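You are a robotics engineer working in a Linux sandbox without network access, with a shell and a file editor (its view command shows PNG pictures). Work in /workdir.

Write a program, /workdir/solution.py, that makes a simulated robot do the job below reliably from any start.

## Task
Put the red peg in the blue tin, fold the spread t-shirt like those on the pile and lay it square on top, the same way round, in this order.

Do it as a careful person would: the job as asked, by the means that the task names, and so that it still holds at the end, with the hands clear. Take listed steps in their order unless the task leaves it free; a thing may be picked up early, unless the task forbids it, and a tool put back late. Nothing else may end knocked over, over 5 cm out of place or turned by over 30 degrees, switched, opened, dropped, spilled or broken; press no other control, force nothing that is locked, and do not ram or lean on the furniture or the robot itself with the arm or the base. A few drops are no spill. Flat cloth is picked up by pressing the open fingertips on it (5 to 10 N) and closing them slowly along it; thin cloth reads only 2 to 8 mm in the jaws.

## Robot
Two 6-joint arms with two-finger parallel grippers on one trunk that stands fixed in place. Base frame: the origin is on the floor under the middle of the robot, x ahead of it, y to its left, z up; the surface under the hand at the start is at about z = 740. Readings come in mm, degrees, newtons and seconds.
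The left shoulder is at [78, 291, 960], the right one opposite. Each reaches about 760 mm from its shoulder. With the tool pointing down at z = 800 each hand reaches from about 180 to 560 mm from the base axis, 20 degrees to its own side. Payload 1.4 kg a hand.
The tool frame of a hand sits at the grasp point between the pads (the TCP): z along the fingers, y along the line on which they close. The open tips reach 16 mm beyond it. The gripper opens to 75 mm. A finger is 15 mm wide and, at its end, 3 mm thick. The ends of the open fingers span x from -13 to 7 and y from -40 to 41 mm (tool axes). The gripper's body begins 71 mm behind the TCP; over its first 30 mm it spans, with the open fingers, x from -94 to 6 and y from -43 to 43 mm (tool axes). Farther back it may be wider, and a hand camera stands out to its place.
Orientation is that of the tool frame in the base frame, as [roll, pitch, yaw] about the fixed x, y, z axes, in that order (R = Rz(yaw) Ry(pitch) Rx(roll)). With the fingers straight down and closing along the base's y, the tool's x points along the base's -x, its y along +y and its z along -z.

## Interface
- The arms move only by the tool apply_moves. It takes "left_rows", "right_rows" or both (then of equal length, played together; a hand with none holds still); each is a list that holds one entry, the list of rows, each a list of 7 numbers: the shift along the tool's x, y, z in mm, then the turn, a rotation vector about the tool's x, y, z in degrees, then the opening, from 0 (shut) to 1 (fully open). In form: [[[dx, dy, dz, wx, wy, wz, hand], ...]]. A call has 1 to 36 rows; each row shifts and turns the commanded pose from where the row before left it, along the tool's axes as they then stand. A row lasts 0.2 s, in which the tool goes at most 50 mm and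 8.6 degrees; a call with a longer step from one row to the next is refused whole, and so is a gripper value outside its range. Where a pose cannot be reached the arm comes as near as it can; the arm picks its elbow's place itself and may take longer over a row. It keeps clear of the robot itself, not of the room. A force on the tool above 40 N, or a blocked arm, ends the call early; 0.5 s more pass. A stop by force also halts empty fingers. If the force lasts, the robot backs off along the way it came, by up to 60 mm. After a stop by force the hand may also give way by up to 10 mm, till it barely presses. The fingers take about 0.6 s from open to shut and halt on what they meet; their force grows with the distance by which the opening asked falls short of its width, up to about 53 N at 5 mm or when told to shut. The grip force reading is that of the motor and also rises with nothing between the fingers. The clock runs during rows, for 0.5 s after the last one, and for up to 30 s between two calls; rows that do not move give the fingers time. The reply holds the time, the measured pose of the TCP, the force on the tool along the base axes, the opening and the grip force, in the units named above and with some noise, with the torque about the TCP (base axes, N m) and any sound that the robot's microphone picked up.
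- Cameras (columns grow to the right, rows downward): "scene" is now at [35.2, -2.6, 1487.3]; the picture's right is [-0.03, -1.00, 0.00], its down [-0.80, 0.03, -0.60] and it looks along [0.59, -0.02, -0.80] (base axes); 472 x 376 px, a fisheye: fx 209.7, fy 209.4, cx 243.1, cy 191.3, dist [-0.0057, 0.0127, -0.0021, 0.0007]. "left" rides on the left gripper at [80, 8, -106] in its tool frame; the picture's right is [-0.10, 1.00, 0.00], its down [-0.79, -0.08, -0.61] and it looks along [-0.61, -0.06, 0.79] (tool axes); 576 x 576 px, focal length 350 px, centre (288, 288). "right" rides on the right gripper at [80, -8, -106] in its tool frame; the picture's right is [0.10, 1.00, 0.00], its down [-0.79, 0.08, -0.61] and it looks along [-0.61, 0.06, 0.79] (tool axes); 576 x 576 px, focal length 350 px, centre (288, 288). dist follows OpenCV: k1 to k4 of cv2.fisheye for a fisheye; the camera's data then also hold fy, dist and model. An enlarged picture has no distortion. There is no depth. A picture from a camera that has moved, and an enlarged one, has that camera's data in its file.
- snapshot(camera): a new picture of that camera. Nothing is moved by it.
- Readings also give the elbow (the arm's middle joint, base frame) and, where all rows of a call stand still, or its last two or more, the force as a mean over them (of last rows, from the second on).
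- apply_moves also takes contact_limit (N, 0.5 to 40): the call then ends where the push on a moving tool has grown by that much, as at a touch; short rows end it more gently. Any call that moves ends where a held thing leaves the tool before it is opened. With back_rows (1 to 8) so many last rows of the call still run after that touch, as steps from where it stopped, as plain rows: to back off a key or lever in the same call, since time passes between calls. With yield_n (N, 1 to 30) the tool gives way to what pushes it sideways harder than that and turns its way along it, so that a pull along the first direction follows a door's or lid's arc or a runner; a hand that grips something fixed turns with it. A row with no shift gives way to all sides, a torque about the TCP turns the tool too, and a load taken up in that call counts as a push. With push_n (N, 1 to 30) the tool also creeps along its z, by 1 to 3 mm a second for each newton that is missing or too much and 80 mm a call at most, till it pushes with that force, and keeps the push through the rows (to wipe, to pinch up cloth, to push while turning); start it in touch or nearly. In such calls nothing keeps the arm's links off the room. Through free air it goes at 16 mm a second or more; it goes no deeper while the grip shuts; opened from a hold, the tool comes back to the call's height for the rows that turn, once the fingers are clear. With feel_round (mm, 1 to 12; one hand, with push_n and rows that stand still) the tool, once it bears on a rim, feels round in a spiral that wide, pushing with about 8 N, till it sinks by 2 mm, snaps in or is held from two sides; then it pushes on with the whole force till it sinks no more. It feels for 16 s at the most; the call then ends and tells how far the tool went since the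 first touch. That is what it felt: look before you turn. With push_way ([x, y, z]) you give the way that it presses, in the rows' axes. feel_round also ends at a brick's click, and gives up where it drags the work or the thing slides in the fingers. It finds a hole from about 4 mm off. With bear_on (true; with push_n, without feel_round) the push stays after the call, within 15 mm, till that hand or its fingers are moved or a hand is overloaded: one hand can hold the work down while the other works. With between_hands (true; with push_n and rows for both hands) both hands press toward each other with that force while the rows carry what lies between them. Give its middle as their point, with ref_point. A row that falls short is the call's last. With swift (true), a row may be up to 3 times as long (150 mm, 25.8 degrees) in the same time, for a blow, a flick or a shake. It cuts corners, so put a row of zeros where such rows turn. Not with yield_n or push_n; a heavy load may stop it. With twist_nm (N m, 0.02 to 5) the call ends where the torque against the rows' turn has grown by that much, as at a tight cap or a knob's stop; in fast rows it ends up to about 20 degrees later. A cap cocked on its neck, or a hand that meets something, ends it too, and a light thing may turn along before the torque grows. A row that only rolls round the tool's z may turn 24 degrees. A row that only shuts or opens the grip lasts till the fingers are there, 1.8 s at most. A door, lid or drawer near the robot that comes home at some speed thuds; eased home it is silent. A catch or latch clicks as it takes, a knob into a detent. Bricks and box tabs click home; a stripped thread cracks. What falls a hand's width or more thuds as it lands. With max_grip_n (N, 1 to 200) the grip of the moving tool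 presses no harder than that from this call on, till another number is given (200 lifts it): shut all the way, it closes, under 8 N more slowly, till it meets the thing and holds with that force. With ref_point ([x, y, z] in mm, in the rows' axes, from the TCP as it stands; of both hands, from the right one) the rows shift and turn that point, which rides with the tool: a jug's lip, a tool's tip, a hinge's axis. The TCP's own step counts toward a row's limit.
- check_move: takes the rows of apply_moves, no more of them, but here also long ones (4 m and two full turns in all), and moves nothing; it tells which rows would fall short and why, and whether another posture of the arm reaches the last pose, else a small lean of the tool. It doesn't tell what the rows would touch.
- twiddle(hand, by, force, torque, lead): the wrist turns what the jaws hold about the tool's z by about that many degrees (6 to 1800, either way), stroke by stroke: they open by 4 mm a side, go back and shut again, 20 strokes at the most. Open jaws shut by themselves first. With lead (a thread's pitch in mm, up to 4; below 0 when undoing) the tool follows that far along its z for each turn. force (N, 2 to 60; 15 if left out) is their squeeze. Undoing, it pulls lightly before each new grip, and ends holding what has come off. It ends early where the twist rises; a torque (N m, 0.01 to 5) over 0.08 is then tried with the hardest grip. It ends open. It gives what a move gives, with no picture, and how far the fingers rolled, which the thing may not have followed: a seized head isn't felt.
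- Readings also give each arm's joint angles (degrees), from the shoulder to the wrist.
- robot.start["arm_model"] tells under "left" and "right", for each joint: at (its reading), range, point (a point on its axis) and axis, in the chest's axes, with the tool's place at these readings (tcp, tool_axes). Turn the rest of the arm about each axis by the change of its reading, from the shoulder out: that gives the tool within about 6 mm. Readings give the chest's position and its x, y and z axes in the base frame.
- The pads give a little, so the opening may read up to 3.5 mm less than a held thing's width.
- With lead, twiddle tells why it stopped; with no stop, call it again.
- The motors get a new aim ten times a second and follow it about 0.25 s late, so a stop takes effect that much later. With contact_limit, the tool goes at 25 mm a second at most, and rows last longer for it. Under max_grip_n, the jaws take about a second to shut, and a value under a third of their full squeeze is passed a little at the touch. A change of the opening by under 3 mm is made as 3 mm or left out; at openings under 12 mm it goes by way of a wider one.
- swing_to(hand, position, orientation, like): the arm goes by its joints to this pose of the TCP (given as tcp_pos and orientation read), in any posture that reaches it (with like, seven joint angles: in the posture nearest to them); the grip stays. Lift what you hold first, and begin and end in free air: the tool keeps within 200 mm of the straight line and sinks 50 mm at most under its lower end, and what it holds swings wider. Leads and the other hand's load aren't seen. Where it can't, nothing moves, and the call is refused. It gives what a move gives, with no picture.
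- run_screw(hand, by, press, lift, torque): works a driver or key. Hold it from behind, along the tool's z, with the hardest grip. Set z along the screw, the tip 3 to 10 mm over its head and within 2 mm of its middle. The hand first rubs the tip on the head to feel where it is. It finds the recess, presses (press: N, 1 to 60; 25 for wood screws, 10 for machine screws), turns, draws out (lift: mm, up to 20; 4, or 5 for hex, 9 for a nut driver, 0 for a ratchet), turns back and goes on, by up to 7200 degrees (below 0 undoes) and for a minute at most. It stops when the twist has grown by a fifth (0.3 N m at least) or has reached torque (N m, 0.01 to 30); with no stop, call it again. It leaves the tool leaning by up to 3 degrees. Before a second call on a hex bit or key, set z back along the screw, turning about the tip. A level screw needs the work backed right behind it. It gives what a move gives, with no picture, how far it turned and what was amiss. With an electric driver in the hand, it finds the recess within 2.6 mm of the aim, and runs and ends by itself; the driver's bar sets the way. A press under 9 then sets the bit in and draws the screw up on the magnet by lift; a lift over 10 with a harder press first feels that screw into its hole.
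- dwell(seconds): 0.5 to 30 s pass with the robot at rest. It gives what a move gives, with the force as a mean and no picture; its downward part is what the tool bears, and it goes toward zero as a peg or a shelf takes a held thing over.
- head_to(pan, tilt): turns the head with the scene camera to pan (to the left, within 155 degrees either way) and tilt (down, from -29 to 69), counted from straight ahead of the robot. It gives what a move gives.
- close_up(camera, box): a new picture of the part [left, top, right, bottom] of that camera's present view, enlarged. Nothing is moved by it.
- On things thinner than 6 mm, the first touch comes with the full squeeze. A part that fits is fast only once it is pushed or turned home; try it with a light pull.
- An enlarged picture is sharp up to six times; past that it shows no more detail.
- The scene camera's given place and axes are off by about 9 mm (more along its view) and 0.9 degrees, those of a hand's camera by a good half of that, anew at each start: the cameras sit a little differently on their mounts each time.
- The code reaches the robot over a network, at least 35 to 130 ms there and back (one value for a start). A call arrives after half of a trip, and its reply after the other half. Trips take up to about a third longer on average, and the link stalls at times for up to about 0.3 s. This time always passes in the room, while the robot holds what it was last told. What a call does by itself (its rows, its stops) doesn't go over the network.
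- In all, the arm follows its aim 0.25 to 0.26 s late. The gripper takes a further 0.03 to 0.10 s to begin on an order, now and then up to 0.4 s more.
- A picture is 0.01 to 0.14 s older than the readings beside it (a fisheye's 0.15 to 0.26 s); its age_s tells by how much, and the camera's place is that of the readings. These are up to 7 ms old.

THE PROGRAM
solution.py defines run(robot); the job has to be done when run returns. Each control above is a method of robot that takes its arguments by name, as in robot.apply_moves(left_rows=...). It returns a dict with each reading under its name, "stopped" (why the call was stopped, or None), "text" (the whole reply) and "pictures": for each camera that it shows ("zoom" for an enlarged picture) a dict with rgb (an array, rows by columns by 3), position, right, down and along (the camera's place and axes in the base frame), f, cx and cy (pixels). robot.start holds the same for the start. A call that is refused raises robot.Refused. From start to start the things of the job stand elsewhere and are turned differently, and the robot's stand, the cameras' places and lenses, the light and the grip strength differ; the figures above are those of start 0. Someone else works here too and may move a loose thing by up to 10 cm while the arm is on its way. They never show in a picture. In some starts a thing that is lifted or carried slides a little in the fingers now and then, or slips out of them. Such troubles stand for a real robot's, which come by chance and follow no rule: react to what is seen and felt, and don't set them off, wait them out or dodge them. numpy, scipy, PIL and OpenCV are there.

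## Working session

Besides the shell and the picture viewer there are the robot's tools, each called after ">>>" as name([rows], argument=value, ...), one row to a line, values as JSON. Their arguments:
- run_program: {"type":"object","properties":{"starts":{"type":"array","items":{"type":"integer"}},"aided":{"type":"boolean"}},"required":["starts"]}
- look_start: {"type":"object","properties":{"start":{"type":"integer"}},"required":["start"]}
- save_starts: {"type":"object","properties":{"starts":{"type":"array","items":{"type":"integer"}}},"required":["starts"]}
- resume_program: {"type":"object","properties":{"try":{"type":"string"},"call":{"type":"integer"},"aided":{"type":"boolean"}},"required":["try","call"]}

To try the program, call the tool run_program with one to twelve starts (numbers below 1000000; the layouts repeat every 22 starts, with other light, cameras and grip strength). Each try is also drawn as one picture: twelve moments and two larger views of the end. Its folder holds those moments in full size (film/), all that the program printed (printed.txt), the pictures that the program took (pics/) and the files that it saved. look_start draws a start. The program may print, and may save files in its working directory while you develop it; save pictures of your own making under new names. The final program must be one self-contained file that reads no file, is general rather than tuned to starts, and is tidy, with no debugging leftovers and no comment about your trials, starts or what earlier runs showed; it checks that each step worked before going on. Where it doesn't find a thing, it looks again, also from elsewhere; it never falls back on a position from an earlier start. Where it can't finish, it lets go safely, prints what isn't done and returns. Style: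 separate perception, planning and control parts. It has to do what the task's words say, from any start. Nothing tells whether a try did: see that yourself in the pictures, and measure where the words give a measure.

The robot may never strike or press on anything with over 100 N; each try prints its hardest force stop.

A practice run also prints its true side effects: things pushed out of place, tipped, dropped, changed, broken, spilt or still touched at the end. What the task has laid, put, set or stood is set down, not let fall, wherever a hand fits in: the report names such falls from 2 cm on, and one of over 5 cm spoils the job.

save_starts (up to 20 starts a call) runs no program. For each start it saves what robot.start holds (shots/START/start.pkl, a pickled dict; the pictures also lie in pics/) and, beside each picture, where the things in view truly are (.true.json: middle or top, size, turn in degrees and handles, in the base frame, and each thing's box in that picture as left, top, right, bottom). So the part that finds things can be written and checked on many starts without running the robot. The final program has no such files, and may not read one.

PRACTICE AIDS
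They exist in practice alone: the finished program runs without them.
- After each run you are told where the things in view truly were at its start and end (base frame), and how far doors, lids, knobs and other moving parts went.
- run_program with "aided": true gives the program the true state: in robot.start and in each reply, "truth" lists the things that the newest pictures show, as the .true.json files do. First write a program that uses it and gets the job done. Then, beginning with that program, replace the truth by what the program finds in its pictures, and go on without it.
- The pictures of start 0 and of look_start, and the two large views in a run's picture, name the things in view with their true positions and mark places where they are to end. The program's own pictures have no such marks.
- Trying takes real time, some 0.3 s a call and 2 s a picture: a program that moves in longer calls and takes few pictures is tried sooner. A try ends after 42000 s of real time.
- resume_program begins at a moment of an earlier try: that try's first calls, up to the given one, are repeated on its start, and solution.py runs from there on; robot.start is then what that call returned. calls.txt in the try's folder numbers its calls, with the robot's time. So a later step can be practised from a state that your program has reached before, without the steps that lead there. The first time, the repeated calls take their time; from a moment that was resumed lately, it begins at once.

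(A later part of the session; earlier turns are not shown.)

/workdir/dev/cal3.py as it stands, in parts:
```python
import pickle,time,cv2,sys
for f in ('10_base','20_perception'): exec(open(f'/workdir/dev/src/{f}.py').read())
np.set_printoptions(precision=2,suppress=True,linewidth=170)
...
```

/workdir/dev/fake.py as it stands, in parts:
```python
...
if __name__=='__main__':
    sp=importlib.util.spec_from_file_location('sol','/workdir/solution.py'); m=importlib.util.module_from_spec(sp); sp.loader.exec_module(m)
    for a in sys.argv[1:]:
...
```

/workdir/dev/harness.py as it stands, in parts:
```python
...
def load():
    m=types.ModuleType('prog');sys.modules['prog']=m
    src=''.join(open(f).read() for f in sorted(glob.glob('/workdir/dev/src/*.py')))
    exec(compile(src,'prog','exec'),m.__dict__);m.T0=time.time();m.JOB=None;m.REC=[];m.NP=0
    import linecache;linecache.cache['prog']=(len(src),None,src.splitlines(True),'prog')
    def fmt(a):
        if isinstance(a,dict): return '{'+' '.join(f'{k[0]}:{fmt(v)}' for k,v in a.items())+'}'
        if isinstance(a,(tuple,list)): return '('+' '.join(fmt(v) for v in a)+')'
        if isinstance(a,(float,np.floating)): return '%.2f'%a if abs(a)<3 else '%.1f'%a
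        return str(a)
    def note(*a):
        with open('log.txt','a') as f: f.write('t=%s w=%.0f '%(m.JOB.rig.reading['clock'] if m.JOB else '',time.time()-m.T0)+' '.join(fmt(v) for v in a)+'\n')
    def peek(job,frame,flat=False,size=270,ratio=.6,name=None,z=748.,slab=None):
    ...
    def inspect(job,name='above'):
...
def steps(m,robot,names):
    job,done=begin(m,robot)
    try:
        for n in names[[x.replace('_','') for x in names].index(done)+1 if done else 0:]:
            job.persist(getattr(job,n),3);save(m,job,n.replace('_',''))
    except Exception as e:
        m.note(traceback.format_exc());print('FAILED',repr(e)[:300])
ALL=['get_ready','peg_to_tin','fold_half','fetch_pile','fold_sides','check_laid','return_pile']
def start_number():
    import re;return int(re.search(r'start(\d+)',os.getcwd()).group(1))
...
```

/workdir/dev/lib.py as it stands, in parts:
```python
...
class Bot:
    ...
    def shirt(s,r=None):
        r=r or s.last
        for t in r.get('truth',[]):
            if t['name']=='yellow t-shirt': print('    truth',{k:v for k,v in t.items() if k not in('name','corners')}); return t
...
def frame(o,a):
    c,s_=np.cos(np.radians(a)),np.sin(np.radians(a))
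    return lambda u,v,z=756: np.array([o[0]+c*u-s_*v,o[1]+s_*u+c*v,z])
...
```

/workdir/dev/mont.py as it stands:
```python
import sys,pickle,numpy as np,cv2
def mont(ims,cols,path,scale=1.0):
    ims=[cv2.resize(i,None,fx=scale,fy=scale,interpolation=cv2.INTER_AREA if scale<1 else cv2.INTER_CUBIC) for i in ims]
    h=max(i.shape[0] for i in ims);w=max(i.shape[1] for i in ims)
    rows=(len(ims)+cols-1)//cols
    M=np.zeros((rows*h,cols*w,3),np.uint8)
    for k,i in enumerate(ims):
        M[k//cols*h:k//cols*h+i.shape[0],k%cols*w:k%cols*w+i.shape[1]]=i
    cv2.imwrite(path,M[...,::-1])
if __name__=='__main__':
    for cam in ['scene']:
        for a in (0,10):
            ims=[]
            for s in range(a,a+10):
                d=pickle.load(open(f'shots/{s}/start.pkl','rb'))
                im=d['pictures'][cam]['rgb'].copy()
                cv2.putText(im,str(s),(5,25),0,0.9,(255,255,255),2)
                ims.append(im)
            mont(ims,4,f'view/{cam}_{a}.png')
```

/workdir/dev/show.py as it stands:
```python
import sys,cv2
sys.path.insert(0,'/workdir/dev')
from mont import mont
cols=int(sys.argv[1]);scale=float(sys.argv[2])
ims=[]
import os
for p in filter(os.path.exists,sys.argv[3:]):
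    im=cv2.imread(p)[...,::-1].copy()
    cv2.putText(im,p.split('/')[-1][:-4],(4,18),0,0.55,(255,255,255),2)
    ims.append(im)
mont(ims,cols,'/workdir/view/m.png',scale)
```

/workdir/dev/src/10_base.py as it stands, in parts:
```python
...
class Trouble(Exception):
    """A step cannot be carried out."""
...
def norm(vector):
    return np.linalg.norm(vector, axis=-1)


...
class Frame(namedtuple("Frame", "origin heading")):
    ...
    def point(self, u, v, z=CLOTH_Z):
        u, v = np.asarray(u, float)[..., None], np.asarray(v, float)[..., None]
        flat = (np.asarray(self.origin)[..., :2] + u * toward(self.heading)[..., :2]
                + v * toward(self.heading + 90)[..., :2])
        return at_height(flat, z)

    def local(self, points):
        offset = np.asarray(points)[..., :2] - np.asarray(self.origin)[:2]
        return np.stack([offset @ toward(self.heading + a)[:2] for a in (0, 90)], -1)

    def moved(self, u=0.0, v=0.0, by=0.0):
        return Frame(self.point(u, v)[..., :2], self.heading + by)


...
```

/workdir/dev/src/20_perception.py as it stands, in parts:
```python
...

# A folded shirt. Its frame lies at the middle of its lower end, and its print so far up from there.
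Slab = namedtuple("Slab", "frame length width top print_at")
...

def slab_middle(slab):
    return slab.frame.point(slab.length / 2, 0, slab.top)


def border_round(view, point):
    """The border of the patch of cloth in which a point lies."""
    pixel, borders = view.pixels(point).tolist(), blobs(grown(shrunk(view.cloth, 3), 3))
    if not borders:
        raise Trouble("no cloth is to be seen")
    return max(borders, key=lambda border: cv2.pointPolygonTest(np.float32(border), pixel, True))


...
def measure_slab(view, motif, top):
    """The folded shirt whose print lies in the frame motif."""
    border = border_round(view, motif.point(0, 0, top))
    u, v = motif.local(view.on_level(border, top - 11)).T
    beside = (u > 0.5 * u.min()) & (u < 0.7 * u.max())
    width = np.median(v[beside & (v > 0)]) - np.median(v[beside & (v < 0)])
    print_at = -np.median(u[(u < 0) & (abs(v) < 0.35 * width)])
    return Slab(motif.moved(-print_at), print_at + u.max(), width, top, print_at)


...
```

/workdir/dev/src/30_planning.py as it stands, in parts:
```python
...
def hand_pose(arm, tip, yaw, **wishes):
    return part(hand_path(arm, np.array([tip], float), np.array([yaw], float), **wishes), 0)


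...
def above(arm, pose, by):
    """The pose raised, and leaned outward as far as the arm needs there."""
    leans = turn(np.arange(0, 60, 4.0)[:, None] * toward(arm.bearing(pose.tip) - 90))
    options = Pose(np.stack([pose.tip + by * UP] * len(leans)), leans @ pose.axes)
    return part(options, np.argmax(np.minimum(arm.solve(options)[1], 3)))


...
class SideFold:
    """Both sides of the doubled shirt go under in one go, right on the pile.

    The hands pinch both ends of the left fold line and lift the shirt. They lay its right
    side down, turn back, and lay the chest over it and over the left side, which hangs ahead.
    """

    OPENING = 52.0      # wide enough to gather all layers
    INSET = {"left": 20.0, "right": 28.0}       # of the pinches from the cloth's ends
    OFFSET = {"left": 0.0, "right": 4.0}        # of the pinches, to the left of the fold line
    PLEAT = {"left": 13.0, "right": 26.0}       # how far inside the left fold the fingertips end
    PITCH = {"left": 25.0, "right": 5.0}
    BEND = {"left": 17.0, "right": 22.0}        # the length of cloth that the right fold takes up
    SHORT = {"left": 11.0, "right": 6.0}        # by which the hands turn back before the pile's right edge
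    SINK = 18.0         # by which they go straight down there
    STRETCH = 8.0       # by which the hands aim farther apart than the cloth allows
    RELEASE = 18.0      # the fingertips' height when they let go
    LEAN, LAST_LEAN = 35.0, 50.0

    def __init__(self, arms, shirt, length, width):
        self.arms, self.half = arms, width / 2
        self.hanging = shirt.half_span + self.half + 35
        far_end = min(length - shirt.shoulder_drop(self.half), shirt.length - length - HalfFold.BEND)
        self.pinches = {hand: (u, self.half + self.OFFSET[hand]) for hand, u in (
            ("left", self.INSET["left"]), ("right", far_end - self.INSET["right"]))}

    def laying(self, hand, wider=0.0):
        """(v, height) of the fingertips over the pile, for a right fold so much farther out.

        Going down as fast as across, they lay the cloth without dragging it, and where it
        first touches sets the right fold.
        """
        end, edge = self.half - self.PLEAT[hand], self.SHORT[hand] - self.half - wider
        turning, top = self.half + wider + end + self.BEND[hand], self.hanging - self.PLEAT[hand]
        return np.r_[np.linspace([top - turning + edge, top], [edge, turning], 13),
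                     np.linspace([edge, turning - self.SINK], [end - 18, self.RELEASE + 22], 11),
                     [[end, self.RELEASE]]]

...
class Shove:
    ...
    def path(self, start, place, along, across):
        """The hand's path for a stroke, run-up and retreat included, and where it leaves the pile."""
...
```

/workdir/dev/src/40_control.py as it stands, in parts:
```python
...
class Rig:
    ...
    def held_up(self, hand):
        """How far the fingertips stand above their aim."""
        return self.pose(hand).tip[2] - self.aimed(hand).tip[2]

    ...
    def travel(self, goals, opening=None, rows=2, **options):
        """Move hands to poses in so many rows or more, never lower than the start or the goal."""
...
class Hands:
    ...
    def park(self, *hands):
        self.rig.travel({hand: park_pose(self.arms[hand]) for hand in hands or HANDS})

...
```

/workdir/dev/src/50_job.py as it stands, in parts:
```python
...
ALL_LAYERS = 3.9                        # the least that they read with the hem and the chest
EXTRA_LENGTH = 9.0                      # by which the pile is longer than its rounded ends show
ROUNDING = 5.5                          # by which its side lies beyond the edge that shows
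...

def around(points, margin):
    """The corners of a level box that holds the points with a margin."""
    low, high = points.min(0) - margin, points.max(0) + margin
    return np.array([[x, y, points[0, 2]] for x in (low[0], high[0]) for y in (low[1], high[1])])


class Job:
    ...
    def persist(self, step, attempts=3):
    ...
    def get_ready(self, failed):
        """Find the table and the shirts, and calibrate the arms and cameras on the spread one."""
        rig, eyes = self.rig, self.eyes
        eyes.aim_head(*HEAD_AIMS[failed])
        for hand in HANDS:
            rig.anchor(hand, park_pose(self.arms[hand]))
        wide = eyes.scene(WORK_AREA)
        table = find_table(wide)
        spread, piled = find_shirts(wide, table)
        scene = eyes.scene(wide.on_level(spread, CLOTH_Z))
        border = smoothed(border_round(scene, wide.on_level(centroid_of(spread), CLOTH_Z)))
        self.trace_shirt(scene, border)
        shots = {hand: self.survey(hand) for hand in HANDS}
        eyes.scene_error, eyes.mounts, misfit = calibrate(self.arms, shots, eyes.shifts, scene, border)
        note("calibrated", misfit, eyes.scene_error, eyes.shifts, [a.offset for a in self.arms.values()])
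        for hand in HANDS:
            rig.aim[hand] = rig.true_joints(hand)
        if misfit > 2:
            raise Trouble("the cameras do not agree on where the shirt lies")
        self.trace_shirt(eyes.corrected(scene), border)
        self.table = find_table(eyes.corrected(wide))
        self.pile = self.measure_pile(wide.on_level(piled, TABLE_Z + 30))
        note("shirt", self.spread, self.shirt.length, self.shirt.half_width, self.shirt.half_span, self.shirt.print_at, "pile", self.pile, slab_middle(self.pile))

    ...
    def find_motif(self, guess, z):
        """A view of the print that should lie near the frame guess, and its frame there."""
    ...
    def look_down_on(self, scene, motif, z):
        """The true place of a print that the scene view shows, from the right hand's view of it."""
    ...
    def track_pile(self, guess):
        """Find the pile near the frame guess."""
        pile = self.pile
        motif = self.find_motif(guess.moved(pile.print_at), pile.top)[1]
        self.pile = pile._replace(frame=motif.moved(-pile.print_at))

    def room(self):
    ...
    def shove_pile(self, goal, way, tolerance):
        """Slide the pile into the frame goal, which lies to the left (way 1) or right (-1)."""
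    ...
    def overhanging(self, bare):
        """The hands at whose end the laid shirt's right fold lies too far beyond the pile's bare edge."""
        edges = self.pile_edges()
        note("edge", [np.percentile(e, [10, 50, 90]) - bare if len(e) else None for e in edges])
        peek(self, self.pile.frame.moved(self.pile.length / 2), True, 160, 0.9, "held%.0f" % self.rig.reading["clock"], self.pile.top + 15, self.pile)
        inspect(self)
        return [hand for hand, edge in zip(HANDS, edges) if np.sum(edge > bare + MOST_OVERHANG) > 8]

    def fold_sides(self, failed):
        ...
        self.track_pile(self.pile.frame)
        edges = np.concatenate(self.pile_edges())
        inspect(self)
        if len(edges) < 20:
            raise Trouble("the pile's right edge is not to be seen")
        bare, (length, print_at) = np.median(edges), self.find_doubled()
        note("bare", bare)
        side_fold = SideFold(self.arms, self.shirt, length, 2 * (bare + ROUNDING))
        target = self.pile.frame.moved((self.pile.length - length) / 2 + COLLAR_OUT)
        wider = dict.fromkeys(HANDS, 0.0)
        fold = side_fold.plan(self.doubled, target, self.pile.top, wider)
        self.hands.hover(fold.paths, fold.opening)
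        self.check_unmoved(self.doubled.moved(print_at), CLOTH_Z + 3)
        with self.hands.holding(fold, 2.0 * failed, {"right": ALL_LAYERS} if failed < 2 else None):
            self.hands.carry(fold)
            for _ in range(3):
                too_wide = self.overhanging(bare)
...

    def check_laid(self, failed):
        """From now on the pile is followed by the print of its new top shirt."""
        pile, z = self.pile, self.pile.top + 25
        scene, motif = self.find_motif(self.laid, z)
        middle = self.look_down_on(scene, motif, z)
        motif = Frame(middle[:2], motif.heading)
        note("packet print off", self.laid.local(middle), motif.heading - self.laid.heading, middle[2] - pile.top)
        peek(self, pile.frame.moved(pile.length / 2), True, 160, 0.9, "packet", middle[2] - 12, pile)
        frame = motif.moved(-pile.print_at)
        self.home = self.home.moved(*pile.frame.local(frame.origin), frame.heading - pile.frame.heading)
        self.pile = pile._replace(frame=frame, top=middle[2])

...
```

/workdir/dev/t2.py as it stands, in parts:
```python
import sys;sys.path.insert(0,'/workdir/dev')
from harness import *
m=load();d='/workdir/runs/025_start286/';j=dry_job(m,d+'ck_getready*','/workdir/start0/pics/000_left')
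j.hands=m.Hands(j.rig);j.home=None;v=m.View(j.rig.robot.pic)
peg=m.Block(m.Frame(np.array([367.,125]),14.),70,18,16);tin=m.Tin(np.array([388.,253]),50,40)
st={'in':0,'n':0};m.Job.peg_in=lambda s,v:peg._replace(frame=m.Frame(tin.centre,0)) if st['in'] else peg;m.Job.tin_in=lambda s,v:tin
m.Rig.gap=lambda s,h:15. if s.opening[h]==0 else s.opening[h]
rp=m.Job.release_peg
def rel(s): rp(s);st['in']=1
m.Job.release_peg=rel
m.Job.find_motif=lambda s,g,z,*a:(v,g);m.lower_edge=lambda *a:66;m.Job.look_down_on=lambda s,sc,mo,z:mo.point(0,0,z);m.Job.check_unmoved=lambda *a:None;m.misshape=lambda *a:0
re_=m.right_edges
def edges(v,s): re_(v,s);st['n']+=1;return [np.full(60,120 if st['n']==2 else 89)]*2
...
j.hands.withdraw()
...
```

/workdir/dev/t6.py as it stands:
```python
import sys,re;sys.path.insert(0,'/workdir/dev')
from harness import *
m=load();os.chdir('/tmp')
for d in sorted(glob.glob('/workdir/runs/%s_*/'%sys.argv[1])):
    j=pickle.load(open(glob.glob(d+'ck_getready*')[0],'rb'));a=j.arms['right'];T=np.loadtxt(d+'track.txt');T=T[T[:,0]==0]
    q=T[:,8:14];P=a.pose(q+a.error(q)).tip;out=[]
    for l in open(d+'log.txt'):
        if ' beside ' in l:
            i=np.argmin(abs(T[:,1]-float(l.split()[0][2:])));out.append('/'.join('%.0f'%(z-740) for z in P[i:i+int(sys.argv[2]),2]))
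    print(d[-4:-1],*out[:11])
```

View /workdir/view/m.png

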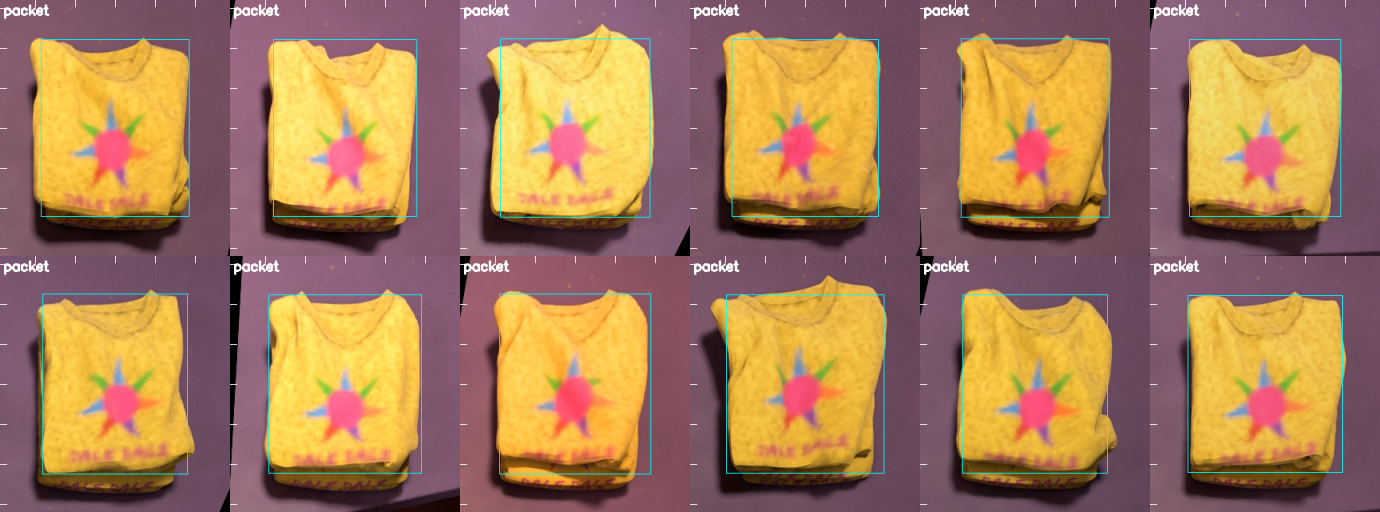

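```bash
cd /workdir; for s in 320 323; do echo $s; grep -E "stroke|beside" runs/026_start$s/log.txt | cut -d' ' -f3- | paste - - | sed 's/beside//;s/stroke//' | cut -c1-110; done; python3 dev/t6.py 026 2; python3 dev/show.py 6 0.8 runs/026*/final.png
```

```text
320
 6.4	 1 (-21.2 125.0 0.50) did (-23.6 121.5 0.58) at 43.4 90.6 left 201.2
 5.0	 1 (-21.2 125.0 -0.27) did (-9.6 121.2 -0.36) at 0.00 89.3 left 56.6
 3.2	 1 (-7.2 42.2 0.07) did (-6.4 41.1 0.11) at 27.6 89.1 left 19.4
 3.6	 -1 (21.2 -125.0 -0.02) did (13.0 -123.5 -0.35) at -14.5 86.6 left 172.9
 4.8	 1 (5.4 32.0 0.40) did (-0.82 9.4 0.16) at 72.4 90.6 left 196.5
 3.2	 -1 (10.2 -60.0 0.48) did (7.5 -51.3 0.60) at -72.4 89.0 left 213.1
 3.1	 -1 (13.6 -80.0 -0.34) did (2.02 -63.1 -0.54) at 14.5 83.8 left 88.2
 5.9	 1 (5.4 32.0 0.14) did (2.55 39.8 0.25) at 14.5 81.6 left 156.0
 2.62	 -1 (10.2 -60.0 -0.13) did (-1.31 -61.3 -0.31) at 0.00 76.8 left 60.8
 5.9	 1 (7.7 45.0 0.01) did (4.3 47.8 0.12) at -14.5 86.7 left 120.3
 2.69	 -1 (10.2 -60.0 -0.01) did (3.3 -65.6 -0.15) at -14.5 78.9 left 38.9
 6.5	 1 (7.6 45.0 -0.09) did (3.9 43.8 0.00) at -29.0 90.6 left 79.3
 3.2	 -1 (7.6 -45.0 -0.01) did (2.84 -44.5 -0.09) at -14.5 86.6 left 25.6
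 6.6	 1 (3.4 20.0 0.04) did (1.10 22.0 0.11) at 0.00 90.0 left 58.8
 3.3	 -1 (7.1 -42.0 -0.14) did (0.52 -32.2 -0.24) at 8.3 86.6 left 23.0
 6.4	 1 (5.4 32.0 0.07) did (0.96 31.1 0.15) at 0.00 91.3 left 47.2
 3.1	 -1 (6.8 -40.3 -0.05) did (2.23 -41.5 -0.11) at -6.2 81.3 left 12.1
 6.6	 1 (3.4 20.0 0.04) did (0.91 21.5 0.10) at 0.00 91.0 left 25.1
 3.4	 -1 (3.4 -20.1 -0.03) did (1.83 -22.1 -0.08) at -3.2 82.2 left 9.1
323
 3.5	 1 (-21.2 125.0 -0.03) did (-14.1 122.3 -0.14) at 14.4 94.8 left 203.3
 1.66	 1 (-7.6 45.0 0.36) did (-3.1 41.8 0.40) at 72.0 94.1 left 190.3
 1.68	 1 (-21.2 125.0 -0.03) did (-13.0 123.2 -0.13) at 14.4 91.7 left 52.6
 0.74	 1 (-4.4 26.0 -0.20) did (-4.0 19.9 -0.20) at -38.3 91.5 left 17.6
 1.53	 -1 (21.2 -125.0 0.23) did (21.0 -114.2 0.09) at -28.8 90.8 left 192.4
 1.15	 -1 (10.2 -60.0 0.11) did (6.6 -58.4 0.00) at -28.8 84.8 left 134.3
 1.11	 -1 (17.0 -100.0 0.18) did (13.6 -101.0 0.01) at -28.8 84.0 left 35.9
 3.3	 1 (5.4 32.0 0.07) did (5.0 24.1 0.10) at 0.00 94.8 left 68.3
 0.41	 -1 (8.7 -51.4 -0.14) did (-1.68 -42.9 -0.28) at 3.3 85.0 left 28.4
 3.5	 1 (7.7 45.0 0.10) did (5.2 40.0 0.18) at 0.00 90.1 left 52.9
 0.45	 -1 (8.1 -47.4 -0.04) did (1.06 -45.7 -0.16) at -9.9 80.9 left 17.5
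 3.7	 1 (5.4 32.0 0.07) did (5.5 31.3 0.13) at 0.00 87.4 left 34.1
 0.53	 -1 (3.6 -32.6 -0.01) did (-1.17 -23.2 -0.10) at -7.8 90.8 left 20.0
 1.02	 -1 (1.56 -9.2 0.07) did (-0.59 -0.54 0.02) at -72.0 85.2 left 17.6
 1.04	 -1 (1.49 -8.7 0.07) did (0.41 -4.8 0.02) at -70.0 80.0 left 10.9
 0.79	 -1 (0.68 -4.0 0.03) did (1.73 -3.8 0.01) at -72.0 77.7 left 5.9
308 4/12 2/11 1/10 1/9 1/8 2/8 1/7 3/10
310 1/12 0/11 1/8 2/10 2/9 1/7 1/8 1/10
312 4/13 3/12 2/10 2/9 2/8 2/7 2/5 1/5 5/14 1/6
313 6/16 4/11 3/12 3/12 2/8 3/9 6/12 2/9 5/12 2/8 3/9
315 2/11 1/9 1/10 2/10 1/8 2/9 1/9
318 7/17 5/15 4/13 2/11 2/7 3/7 3/9 8/18 3/7
320 6/19 5/13 3/13 4/11 5/12 3/10 3/12 6/14 3/12 6/15 3/11
322 5/15 2/12 2/10 2/10 1/9 2/10 5/18 2/9
323 3/15 2/8 2/11 1/9 2/9 1/6 1/6 3/16 0/9 4/15 0/7
324 2/11 2/8 2/8 1/9 1/5 1/5 3/9 2/7 2/8 3/10 2/5
326 -0/7 -0/11 0/8 2/11 1/7 1/12 -0/9 0/4 0/10 0/10
327 2/10 1/9 1/8 2/10 2/7 1/3 1/5 2/11
```

View /workdir/view/m.png

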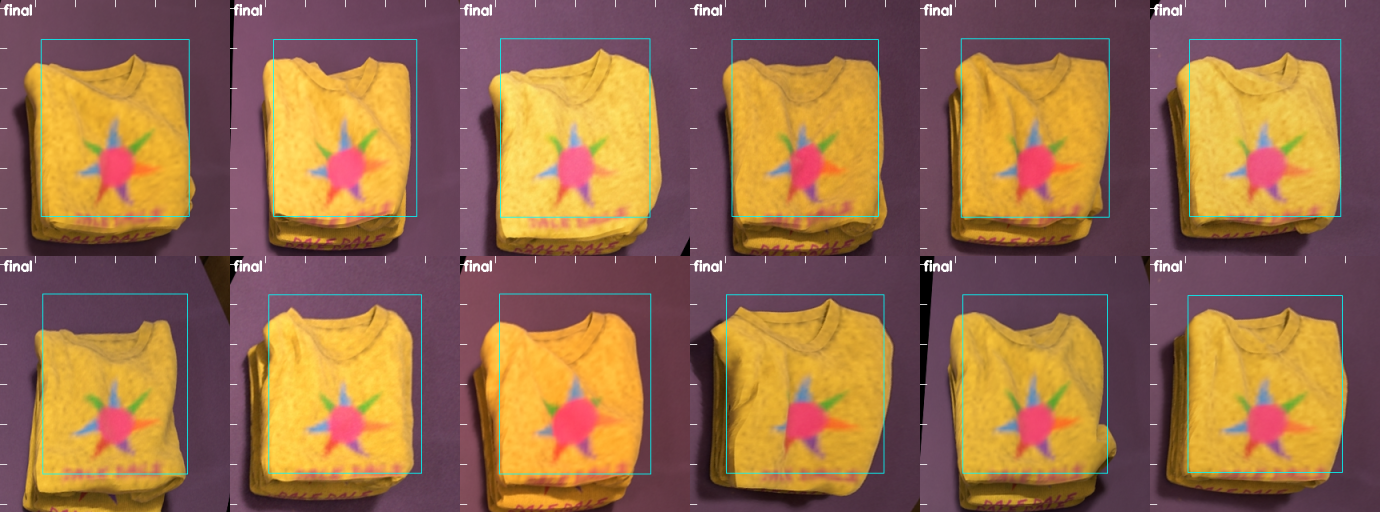

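```bash
cd /workdir; for d in runs/02[456]_*; do echo ${d: -3} $(( ${d: -3} % 22 )) $(grep -m1 doubled $d/log.txt | sed 's/.*doubled//') $(grep -m1 -E " shirt \(" $d/log.txt | sed 's/.*shirt ([^)]*)//; s/ pile (([^)]*)//; s/) \[.*//') $(grep -m1 pressed $d/log.txt | sed 's/.*pressed//'); done | sort -k2n | cut -c1-175; python3 dev/show.py 3 0.7 runs/026_start{312,324,318,323,308,320}/piece.png
```

```text
264 0 ([440.1 130.4] -89.0) 237.6 (79.0 75.0) 447.0 166.9 258.6 285.4 222.3 185.7 775.8 63.2 {l:([-0.8 -2.4 9.9] 7.5) r:([-0.5 1.3 9.7] 7.1)}
286 0 ([444.9 128.5] -91.0) 226.7 (67.0 65.0) 447.6 166.8 258.6 286.0 222.4 185.2 776.8 64.1 {l:([ 0. -1.1 11.9] 9.7) r:([ 0.3 1.4 10.2] 7.2)}
308 0 ([466.3 103.1] -88.5) 233.1 (72.0 72.0) 444.8 167.2 258.6 284.8 220.8 185.6 778.9 63.3 {l:([-3.4 -1.6 10.4] 8.9) r:([0.9 0.6 9.4] 7.0)}
265 1 ([475.1 94.1] -88.5) 220.9 (68.0 58.0) 447.7 167.3 259.2 285.8 219.4 192.2 780.7 62.0 {l:([ 0.7 -3.2 11.1] 5.5) r:([-0.6 -1.1 9.9] 7.9)}
287 1 ([465.6 99.5] -90.5) 221.3 (58.0 60.0) 445.4 165.4 256.6 284.0 219.6 191.9 772.9 62.0 {l:([ 0.2 -0.6 10.5] 8.5) r:([ 0.4 -0. 7.6] 9.1)}
310 2 ([452.9 126.5] -88.0) 228.3 (69.0 66.0) 445.8 165.6 256.5 284.5 220.5 179.0 775.6 61.1 {l:([ 1. -2.7 10. ] 8.6) r:([-1.2 -0.1 10. ] 8.3)}
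267 3 ([458.4 128.2] -90.5) 223.2 (57.0 60.0) 450.5 167.2 259.7 287.3 222.1 187.0 775.7 62.8 {l:([ 0.7 -3.1 11.9] 9.7) r:([ 1.3 0.5 11.6] 8.8)}
289 3 ([464.1 125.6] -91.0) 224.0 (59.0 58.0) 451.2 166.6 259.3 287.2 220.7 185.2 776.6 62.3 {l:([ 1.7 -2.3 12. ] 7.7) r:([ 1.1 1.9 12.5] 11.0)}
312 4 ([466.2 106.5] -89.0) 240.2 (78.0 79.0) 443.7 166.0 256.5 283.5 222.3 186.1 778.0 62.5 {l:([ 0.2 -1.9 9.4] 9.3) r:([ 1.7 0.7 10.2] 6.0)}
313 5 ([475.4 98.5] -90.0) 232.0 (72.0 69.0) 448.5 167.4 259.3 286.5 221.9 183.1 779.3 63.1 {l:([-0.1 0.2 9. ] 7.4) r:([ 3.6 -0.1 11.6] 11.6)}
270 6 ([468.2 104.5] -90.5) 231.5 (68.0 70.0) 447.1 166.6 258.5 285.6 221.9 179.9 777.4 63.8 {l:([-0.7 1. 10.4] 7.9) r:([-0. 1.3 8.1] 6.7)}
292 6 ([462.6 101.5] -90.5) 227.0 (70.0 67.0) 445.0 166.6 257.7 285.1 220.8 179.6 779.1 63.2 {l:([ 1.1 -1.9 11.7] 8.3) r:([0.7 0.5 7.7] 6.3)}
315 7 ([461.5 123.7] -87.5) 229.3 (70.0 65.0) 450.9 168.1 260.5 287.7 223.9 184.7 777.3 64.8 {l:([-1. -0.5 12.7] 8.4) r:([-0.7 -1. 10.5] 8.8)}
294 8 ([470.1 124.3] -91.0) 230.1 (69.0 69.0) 447.1 167.0 258.4 285.9 221.7 179.6 777.0 62.9 {l:([ 2. -6.5 10.9] 6.2) r:([1.7 1.5 9.6] 8.3)}
295 9 ([470.7 127.3] -89.5) 228.7 (67.0 65.0) 451.0 168.2 260.5 288.3 222.9 186.0 773.6 63.3 {l:([ 0.8 -1.7 10.9] 8.3) r:([ 1.3 1.1 11. ] 9.0)}
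274 10 ([464.1 126.2] -90.5) 226.9 (66.0 64.0) 448.0 167.1 259.0 286.2 221.4 189.4 772.9 62.4 {l:([ 0.4 -3.9 10.5] 6.7) r:([-0.7 2.7 10.8] 7.2)}
318 10 ([473.1 98.6] -89.5) 227.3 (69.0 65.0) 447.1 166.4 258.2 285.7 220.4 189.2 774.6 61.5 {l:([ 0. -2.1 11.8] 8.9) r:([ 0.2 1.8 11.2] 8.6)}
297 11 ([467.6 49.6] -89.0) 228.6 (68.0 68.0) 444.4 165.3 256.5 283.8 222.0 180.1 773.5 62.5 {l:([ 2. -5.3 12.5] 4.9) r:([1.5 0.6 8.9] 7.0)}
320 12 ([446.8 103.9] -88.5) 230.9 (74.0 68.0) 449.1 166.9 259.1 286.2 224.8 181.2 772.6 62.9 {l:([ 0.2 -2.9 12.3] 6.3) r:([-0.5 0.5 12.1] 10.1)}
277 13 ([462.7 124.6] -89.5) 227.3 (69.0 65.0) 449.0 166.8 258.8 286.7 223.4 181.1 777.0 63.8 {l:([ 1.1 -2.7 10.1] 9.5) r:([ 0.5 0.5 10.2] 9.1)}
299 13 ([449. 127.9] -90.0) 230.1 (69.0 67.0) 447.8 166.6 258.6 285.7 222.4 181.2 775.5 62.9 {l:([-0.6 -1.4 9.2] 7.1) r:([ 3.3 1.4 10.5] 8.9)}
278 14 ([467.4 101.7] -88.5) 229.9 (71.0 67.0) 448.0 167.2 258.9 286.0 222.4 189.8 774.3 63.4 {l:([ 2. -3.8 11.6] 5.7) r:([-2.2 0.3 10.3] 6.5)}
322 14 ([477.3 105. ] -89.0) 232.3 (74.0 68.0) 450.3 167.2 259.2 287.0 223.4 190.8 772.6 62.2 {l:([ 3.1 -4.5 13. ] 5.3) r:([ 0.4 1.7 10.4] 8.1)}
279 15 ([471.7 101.4] -89.5) 230.5 (67.0 66.0) 451.1 166.9 259.1 287.7 224.1 188.5 775.7 64.5 {l:([ 2.8 -5.6 11.8] 6.1) r:([ 1.1 1.3 11.3] 7.0)}
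323 15 ([478.4 102.9] -89.5) 228.5 (69.0 65.0) 447.7 167.6 259.3 286.3 224.1 189.5 775.1 64.1 {l:([ 2.1 -4.5 11.2] 5.4) r:([ 1. 1.9 10.3] 6.3)}
280 16 ([472.8 100.1] -89.5) 227.2 (68.0 67.0) 444.9 166.8 257.9 284.6 222.4 195.8 778.4 64.3 {l:([ 0.7 -4.4 11. ] 10.2) r:([ 0.4 0.3 10.4] 8.2)}
302 16 ([466.5 100.4] -89.0) 227.6 (69.0 68.0) 441.2 165.9 256.7 282.6 220.4 194.3 780.1 63.6 {l:([-1.9 -2.6 11.4] 9.0) r:([-3. 2.3 8.5] 6.7)}
324 16 ([458.3 79.4] -88.5) 245.0 (86.0 83.0) 446.0 167.1 258.7 285.0 222.1 197.0 778.8 64.4 {l:([ 0.2 -2.5 10.4] 8.8) r:([-3.3 -0.8 9.5] 10.3)}
281 17 ([482.3 79.4] -88.0) 221.6 (65.0 59.0) 447.1 166.8 258.5 285.5 220.3 194.1 777.3 61.3 {l:([ 5.7 -7.8 15.2] 5.3) r:([ 1. 0.3 11.2] 7.2)}
303 17 ([466.9 72.3] -88.5) 224.6 (67.0 63.0) 445.0 166.0 257.5 284.3 218.7 193.1 778.9 60.6 {l:([ 5.1 -6.2 13.6] 3.8) r:([1. 1.6 9.9] 8.3)}
326 18 ([469.2 124. ] -90.5) 231.0 (70.0 69.0) 447.8 167.0 258.6 285.8 223.0 181.7 775.7 63.5 {l:([ 1.1 -0.3 10.2] 6.9) r:([-0.6 1.7 8.9] 7.9)}
327 19 ([468.6 97.4] -89.5) 229.8 (70.0 66.0) 449.4 167.0 259.1 286.6 221.7 193.2 775.7 62.8 {l:([ 1.3 -3.8 11.9] 6.3) r:([-0.1 -0.2 9.7] 6.3)}
```

View /workdir/view/m.png

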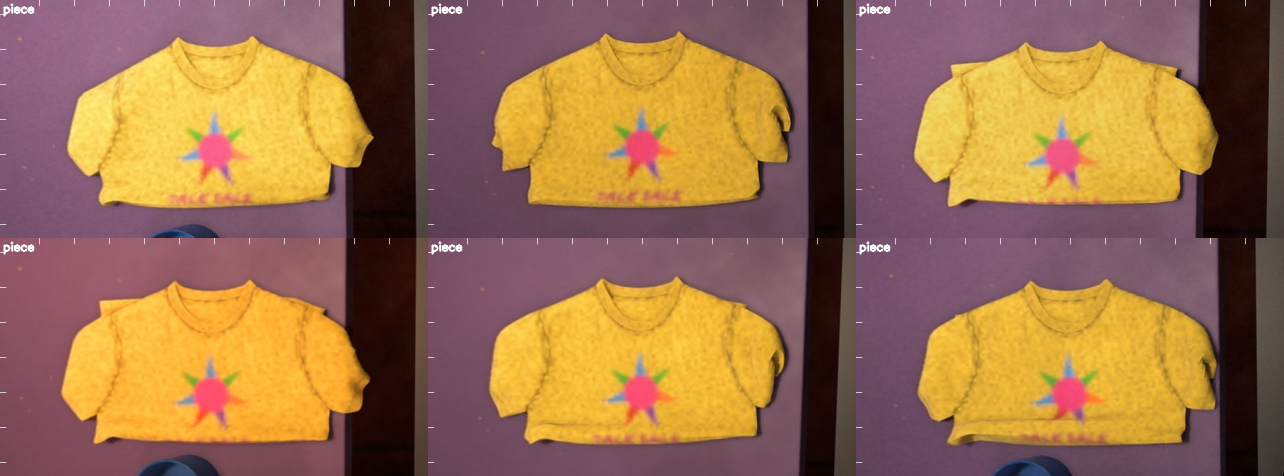

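```bash
cd /workdir; cp -r dev/src dev/old5; python3 - <<'EOF'
def sub(f,a,b,n=1):
    s=open(f).read();assert s.count(a)>=1,(f,a);open(f,'w').write(s.replace(a,b,n))
def between(f,a,b,new):
    s=open(f).read();i=s.index(a);j=s.index(b,i) if b else len(s);open(f,'w').write(s[:i]+new+s[j:])
B,P,L,C,J=['dev/src/'+n+'.py' for n in('10_base','20_perception','30_planning','40_control','50_job')]
sub(P,"# A folded shirt. Its frame lies at the middle of its lower end, and its print so far up from there.","# A folded shirt: a frame at the middle of its lower end, its size, and (u, v, turn) of its print.")
sub(P,"width, top, print_at)\n","width, top, (print_at, 0, 0))\n")
between(P,"def slab_middle(","def border_round","")
sub(J,", slab_middle(self.pile))",")")
sub(L,'{"left": 0.0, "right": 4.0} ','{"left": 4.0, "right": 6.0} ')
sub(L,'{"left": 13.0, "right": 26.0}','{"left": 13.0, "right": 29.0}')
sub(L,'{"left": 17.0, "right": 22.0}','{"left": 19.0, "right": 26.0}')
sub(L,'{"left": 11.0, "right": 6.0}        #','{"left": 9.0, "right": 3.0}         #')
sub(L,'''("right", far_end - self.INSET["right"]))}
''','''("right", far_end - self.INSET["right"]))}
        # A long loose end beyond the right pinch flares out, so that hand ends farther in.
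        flare = {"left": 0, "right": 0.5 * max(length - self.pinches["right"][0] - 60, 0)}
        self.ends = {hand: self.half - self.PLEAT[hand] - flare[hand] for hand in HANDS}
''')
sub(L,"end, edge = self.half - self.PLEAT[hand], self.SHORT","end, edge = self.ends[hand], self.SHORT")
sub(L,"self.hanging - self.PLEAT[hand]\n","self.hanging + end\n")
sub(L,"shirt.half_span + self.half + 35","shirt.half_span + 35")
between(J,"EXTRA_LENGTH = 9.0","\n\ndef around",'''EXTRA_LENGTH = 5.0                      # by which the pile is longer than its rounded ends show
ROUNDING = 5.5                          # by which its side lies beyond the edge that shows
# How far the right fold may show beyond that edge, seen aslant, at each hand's end of the held shirt.
MOST_OVERHANG = {"left": 26.0, "right": 31.0}
''')
sub(J,"/ 2 + COLLAR_OUT)","/ 2)")
sub(J,"bare + MOST_OVERHANG)","bare + MOST_OVERHANG[hand])")
sub(J,'''        pile = self.pile
        motif = self.find_motif(guess.moved(pile.print_at), pile.top)[1]
        self.pile = pile._replace(frame=motif.moved(-pile.print_at))
''','''        u, v, by = self.pile.print_at
        motif = self.find_motif(guess.moved(u, v, by), self.pile.top)[1]
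        self.pile = self.pile._replace(frame=motif.moved(by=-by).moved(-u, -v))
''')
between(J,"    def check_laid(",None,'''    def find_laid(self, failed):
        """From now on the pile is followed by the print of its new top shirt."""
        pile, z = self.pile, self.pile.top + 25
        scene, motif = self.find_motif(self.laid, z)
        middle = self.look_down_on(scene, motif, z)
        note("packet print off", self.laid.local(middle), motif.heading - self.laid.heading, middle[2] - pile.top)
        peek(self, pile.frame.moved(pile.length / 2), True, 160, 0.9, "packet", middle[2] - 12, pile)
        self.pile = pile._replace(top=middle[2], print_at=(
            *pile.frame.local(middle), motif.heading - pile.frame.heading))

    def check_laid(self):
        u, v, by = self.pile.print_at
        if norm(self.laid.local(self.pile.frame.point(u, v))) > 25 or abs(by) > 15:
            raise Trouble("the shirt does not lie square on the pile")

    def return_pile(self, failed):
        self.shove_pile(self.home, -1, 12)
        self.home = None
        peek(self, self.pile.frame.moved(self.pile.length / 2), True, 160, 0.9, "final", self.pile.top - 12, self.pile)


def run(robot):
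    job = Job(robot)
    undone = ["putting the peg in the tin", "folding the shirt and laying it on the pile"]
    try:
        job.persist(job.get_ready, len(HEAD_AIMS))
        job.persist(job.peg_to_tin, 5)
        undone.pop(0)
        for step in (job.fold_half, job.fetch_pile, job.fold_sides, job.find_laid):
            job.persist(step)
        job.check_laid()
    except Trouble as trouble:
        print(f"Not done: {'; '.join(undone)} ({trouble}).")
    if job.home is not None:
        try:
            job.persist(job.return_pile)
        except Trouble as trouble:
            print(f"Not done: sliding the pile back to its place ({trouble}).")
''')
sub('dev/harness.py',"'fold_sides','check_laid'","'fold_sides','find_laid'")
EOF
cat > dev/build.py <<'EOF'
"""src/*.py -> a self-contained program without the development hooks"""
import glob,re,sys
src=''.join(open(f).read().rstrip('\n')+'\n\n' for f in sorted(glob.glob('/workdir/dev/src/*.py')))
src=re.sub(r'(?m)^ +(note|peek|inspect)\(.*\n','',src)
src=re.sub(r'\n+(# =====+\n# \w)',r'\n\n\n\1',src).rstrip('\n')+'\n'
compile(src,'solution','exec');open(sys.argv[1],'w').write(src)
print(len(src.splitlines()),'lines; longest',max(map(len,src.splitlines())))
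EOF
python3 dev/build.py /tmp/built.py; python3 dev/t2.py
cat > dev/press.py <<'EOF'
from harness import *
def press(m,job,top):
    rig=job.rig;F=job.pile.frame.moved(job.pile.length/2);arm=job.arms['right']
    for u,v in ((-80,-70),(-80,65),(60,65),(60,-70)):
        p=m.hand_pose(arm,F.point(u,v,top+8),F.heading,pitch=(25,30),roll=(0,15),floor=top)
        rig.travel({'right':m.above(arm,p,65)},0);rig.travel({'right':p},rows=4);f=rig.reading['right_contact_force'][2];h=rig.held_up('right')
        rig.travel({'right':m.above(arm,p,65)},rows=3);m.note('press',u,v,f,h)
    job.hands.park('right');m.note('edge');m.inspect(job);m.peek(job,F,True,160,.9,'pressed',job.pile.top-12,job.pile._replace(top=top))
EOF
cat > solution.py <<'EOF'
import sys; sys.path.insert(0,'/workdir/dev')
from harness import *
from press import press
def run(robot):
    m=load();fl=m.Job.find_laid
    def find_laid(s,failed):
        top=s.pile.top;fl(s,failed);s.check_laid()
        if start_number()%2: press(m,s,top)
    m.Job.find_laid=find_laid
    steps(m,robot,ALL)
EOF
```

```text
1807 lines; longest 117
peg_to_tin 24 51Traceback (most recent call last):
  File "/workdir/dev/t2.py", line 15, in <module>
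    for n in ALL[1:]: getattr(j,n)(0);print(n,j.rig.robot.n,j.rig.robot.rows)
                      ~~~~~~~~~~~~^^^
  File "prog", line 1703, in fold_half
    self.track_pile(self.pile.frame)
    ~~~~~~~~~~~~~~~^^^^^^^^^^^^^^^^^
  File "prog", line 1578, in track_pile
    u, v, by = self.pile.print_at
    ^^^^^^^^
TypeError: cannot unpack non-iterable numpy.float64 object
```

```bash
cd /workdir; ls; ls dev dev/src; cat dev/t2.py; cat solution.py; wc -l dev/src/*
```

```text
dev
pics
runs
shots
solution.py
start0
view
dev:
__pycache__
build.py
cal1.pkl
cal1.py
cal2.pkl
cal2.py
cal3.pkl
cal3.py
cal4.pkl
dry.py
fake.py
fitpush.py
harness.py
lib.py
mont.py
motif_test.py
old1
old2
old3
old4
old5
press.py
relay.py
rep.py
rep2.py
show.py
src
t1.py
t2.py
t3.py
t4.py
t5.py
t6.py

dev/src:
10_base.py
20_perception.py
30_planning.py
40_control.py
50_job.py
import sys;sys.path.insert(0,'/workdir/dev')
from harness import *
m=load();d='/workdir/runs/025_start286/';j=dry_job(m,d+'ck_getready*','/workdir/start0/pics/000_left')
j.hands=m.Hands(j.rig);j.home=None;v=m.View(j.rig.robot.pic)
peg=m.Block(m.Frame(np.array([367.,125]),14.),70,18,16);tin=m.Tin(np.array([388.,253]),50,40)
st={'in':0,'n':0};m.Job.peg_in=lambda s,v:peg._replace(frame=m.Frame(tin.centre,0)) if st['in'] else peg;m.Job.tin_in=lambda s,v:tin
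m.Rig.gap=lambda s,h:15. if s.opening[h]==0 else s.opening[h]
rp=m.Job.release_peg
def rel(s): rp(s);st['in']=1
m.Job.release_peg=rel
m.Job.find_motif=lambda s,g,z,*a:(v,g);m.lower_edge=lambda *a:66;m.Job.look_down_on=lambda s,sc,mo,z:mo.point(0,0,z);m.Job.check_unmoved=lambda *a:None;m.misshape=lambda *a:0
re_=m.right_edges
def edges(v,s): re_(v,s);st['n']+=1;return [np.full(60,120 if st['n']==2 else 89)]*2
m.right_edges=edges;m.note=lambda *a:None;m.DRY=1
for n in ALL[1:]: getattr(j,n)(0);print(n,j.rig.robot.n,j.rig.robot.rows)
j.hands.withdraw()
sf=m.SideFold(j.arms,j.shirt,231,189);print(sf.pinches,[sf.laying(h)[[0,12,13,-1]].ravel() for h in m.HANDS])
import sys; sys.path.insert(0,'/workdir/dev')
from harness import *
from press import press
def run(robot):
    m=load();fl=m.Job.find_laid
    def find_laid(s,failed):
        top=s.pile.top;fl(s,failed);s.check_laid()
        if start_number()%2: press(m,s,top)
    m.Job.find_laid=find_laid
    steps(m,robot,ALL)
  225 dev/src/10_base.py
  425 dev/src/20_perception.py
  486 dev/src/30_planning.py
  317 dev/src/40_control.py
  383 dev/src/50_job.py
 1836 total
```

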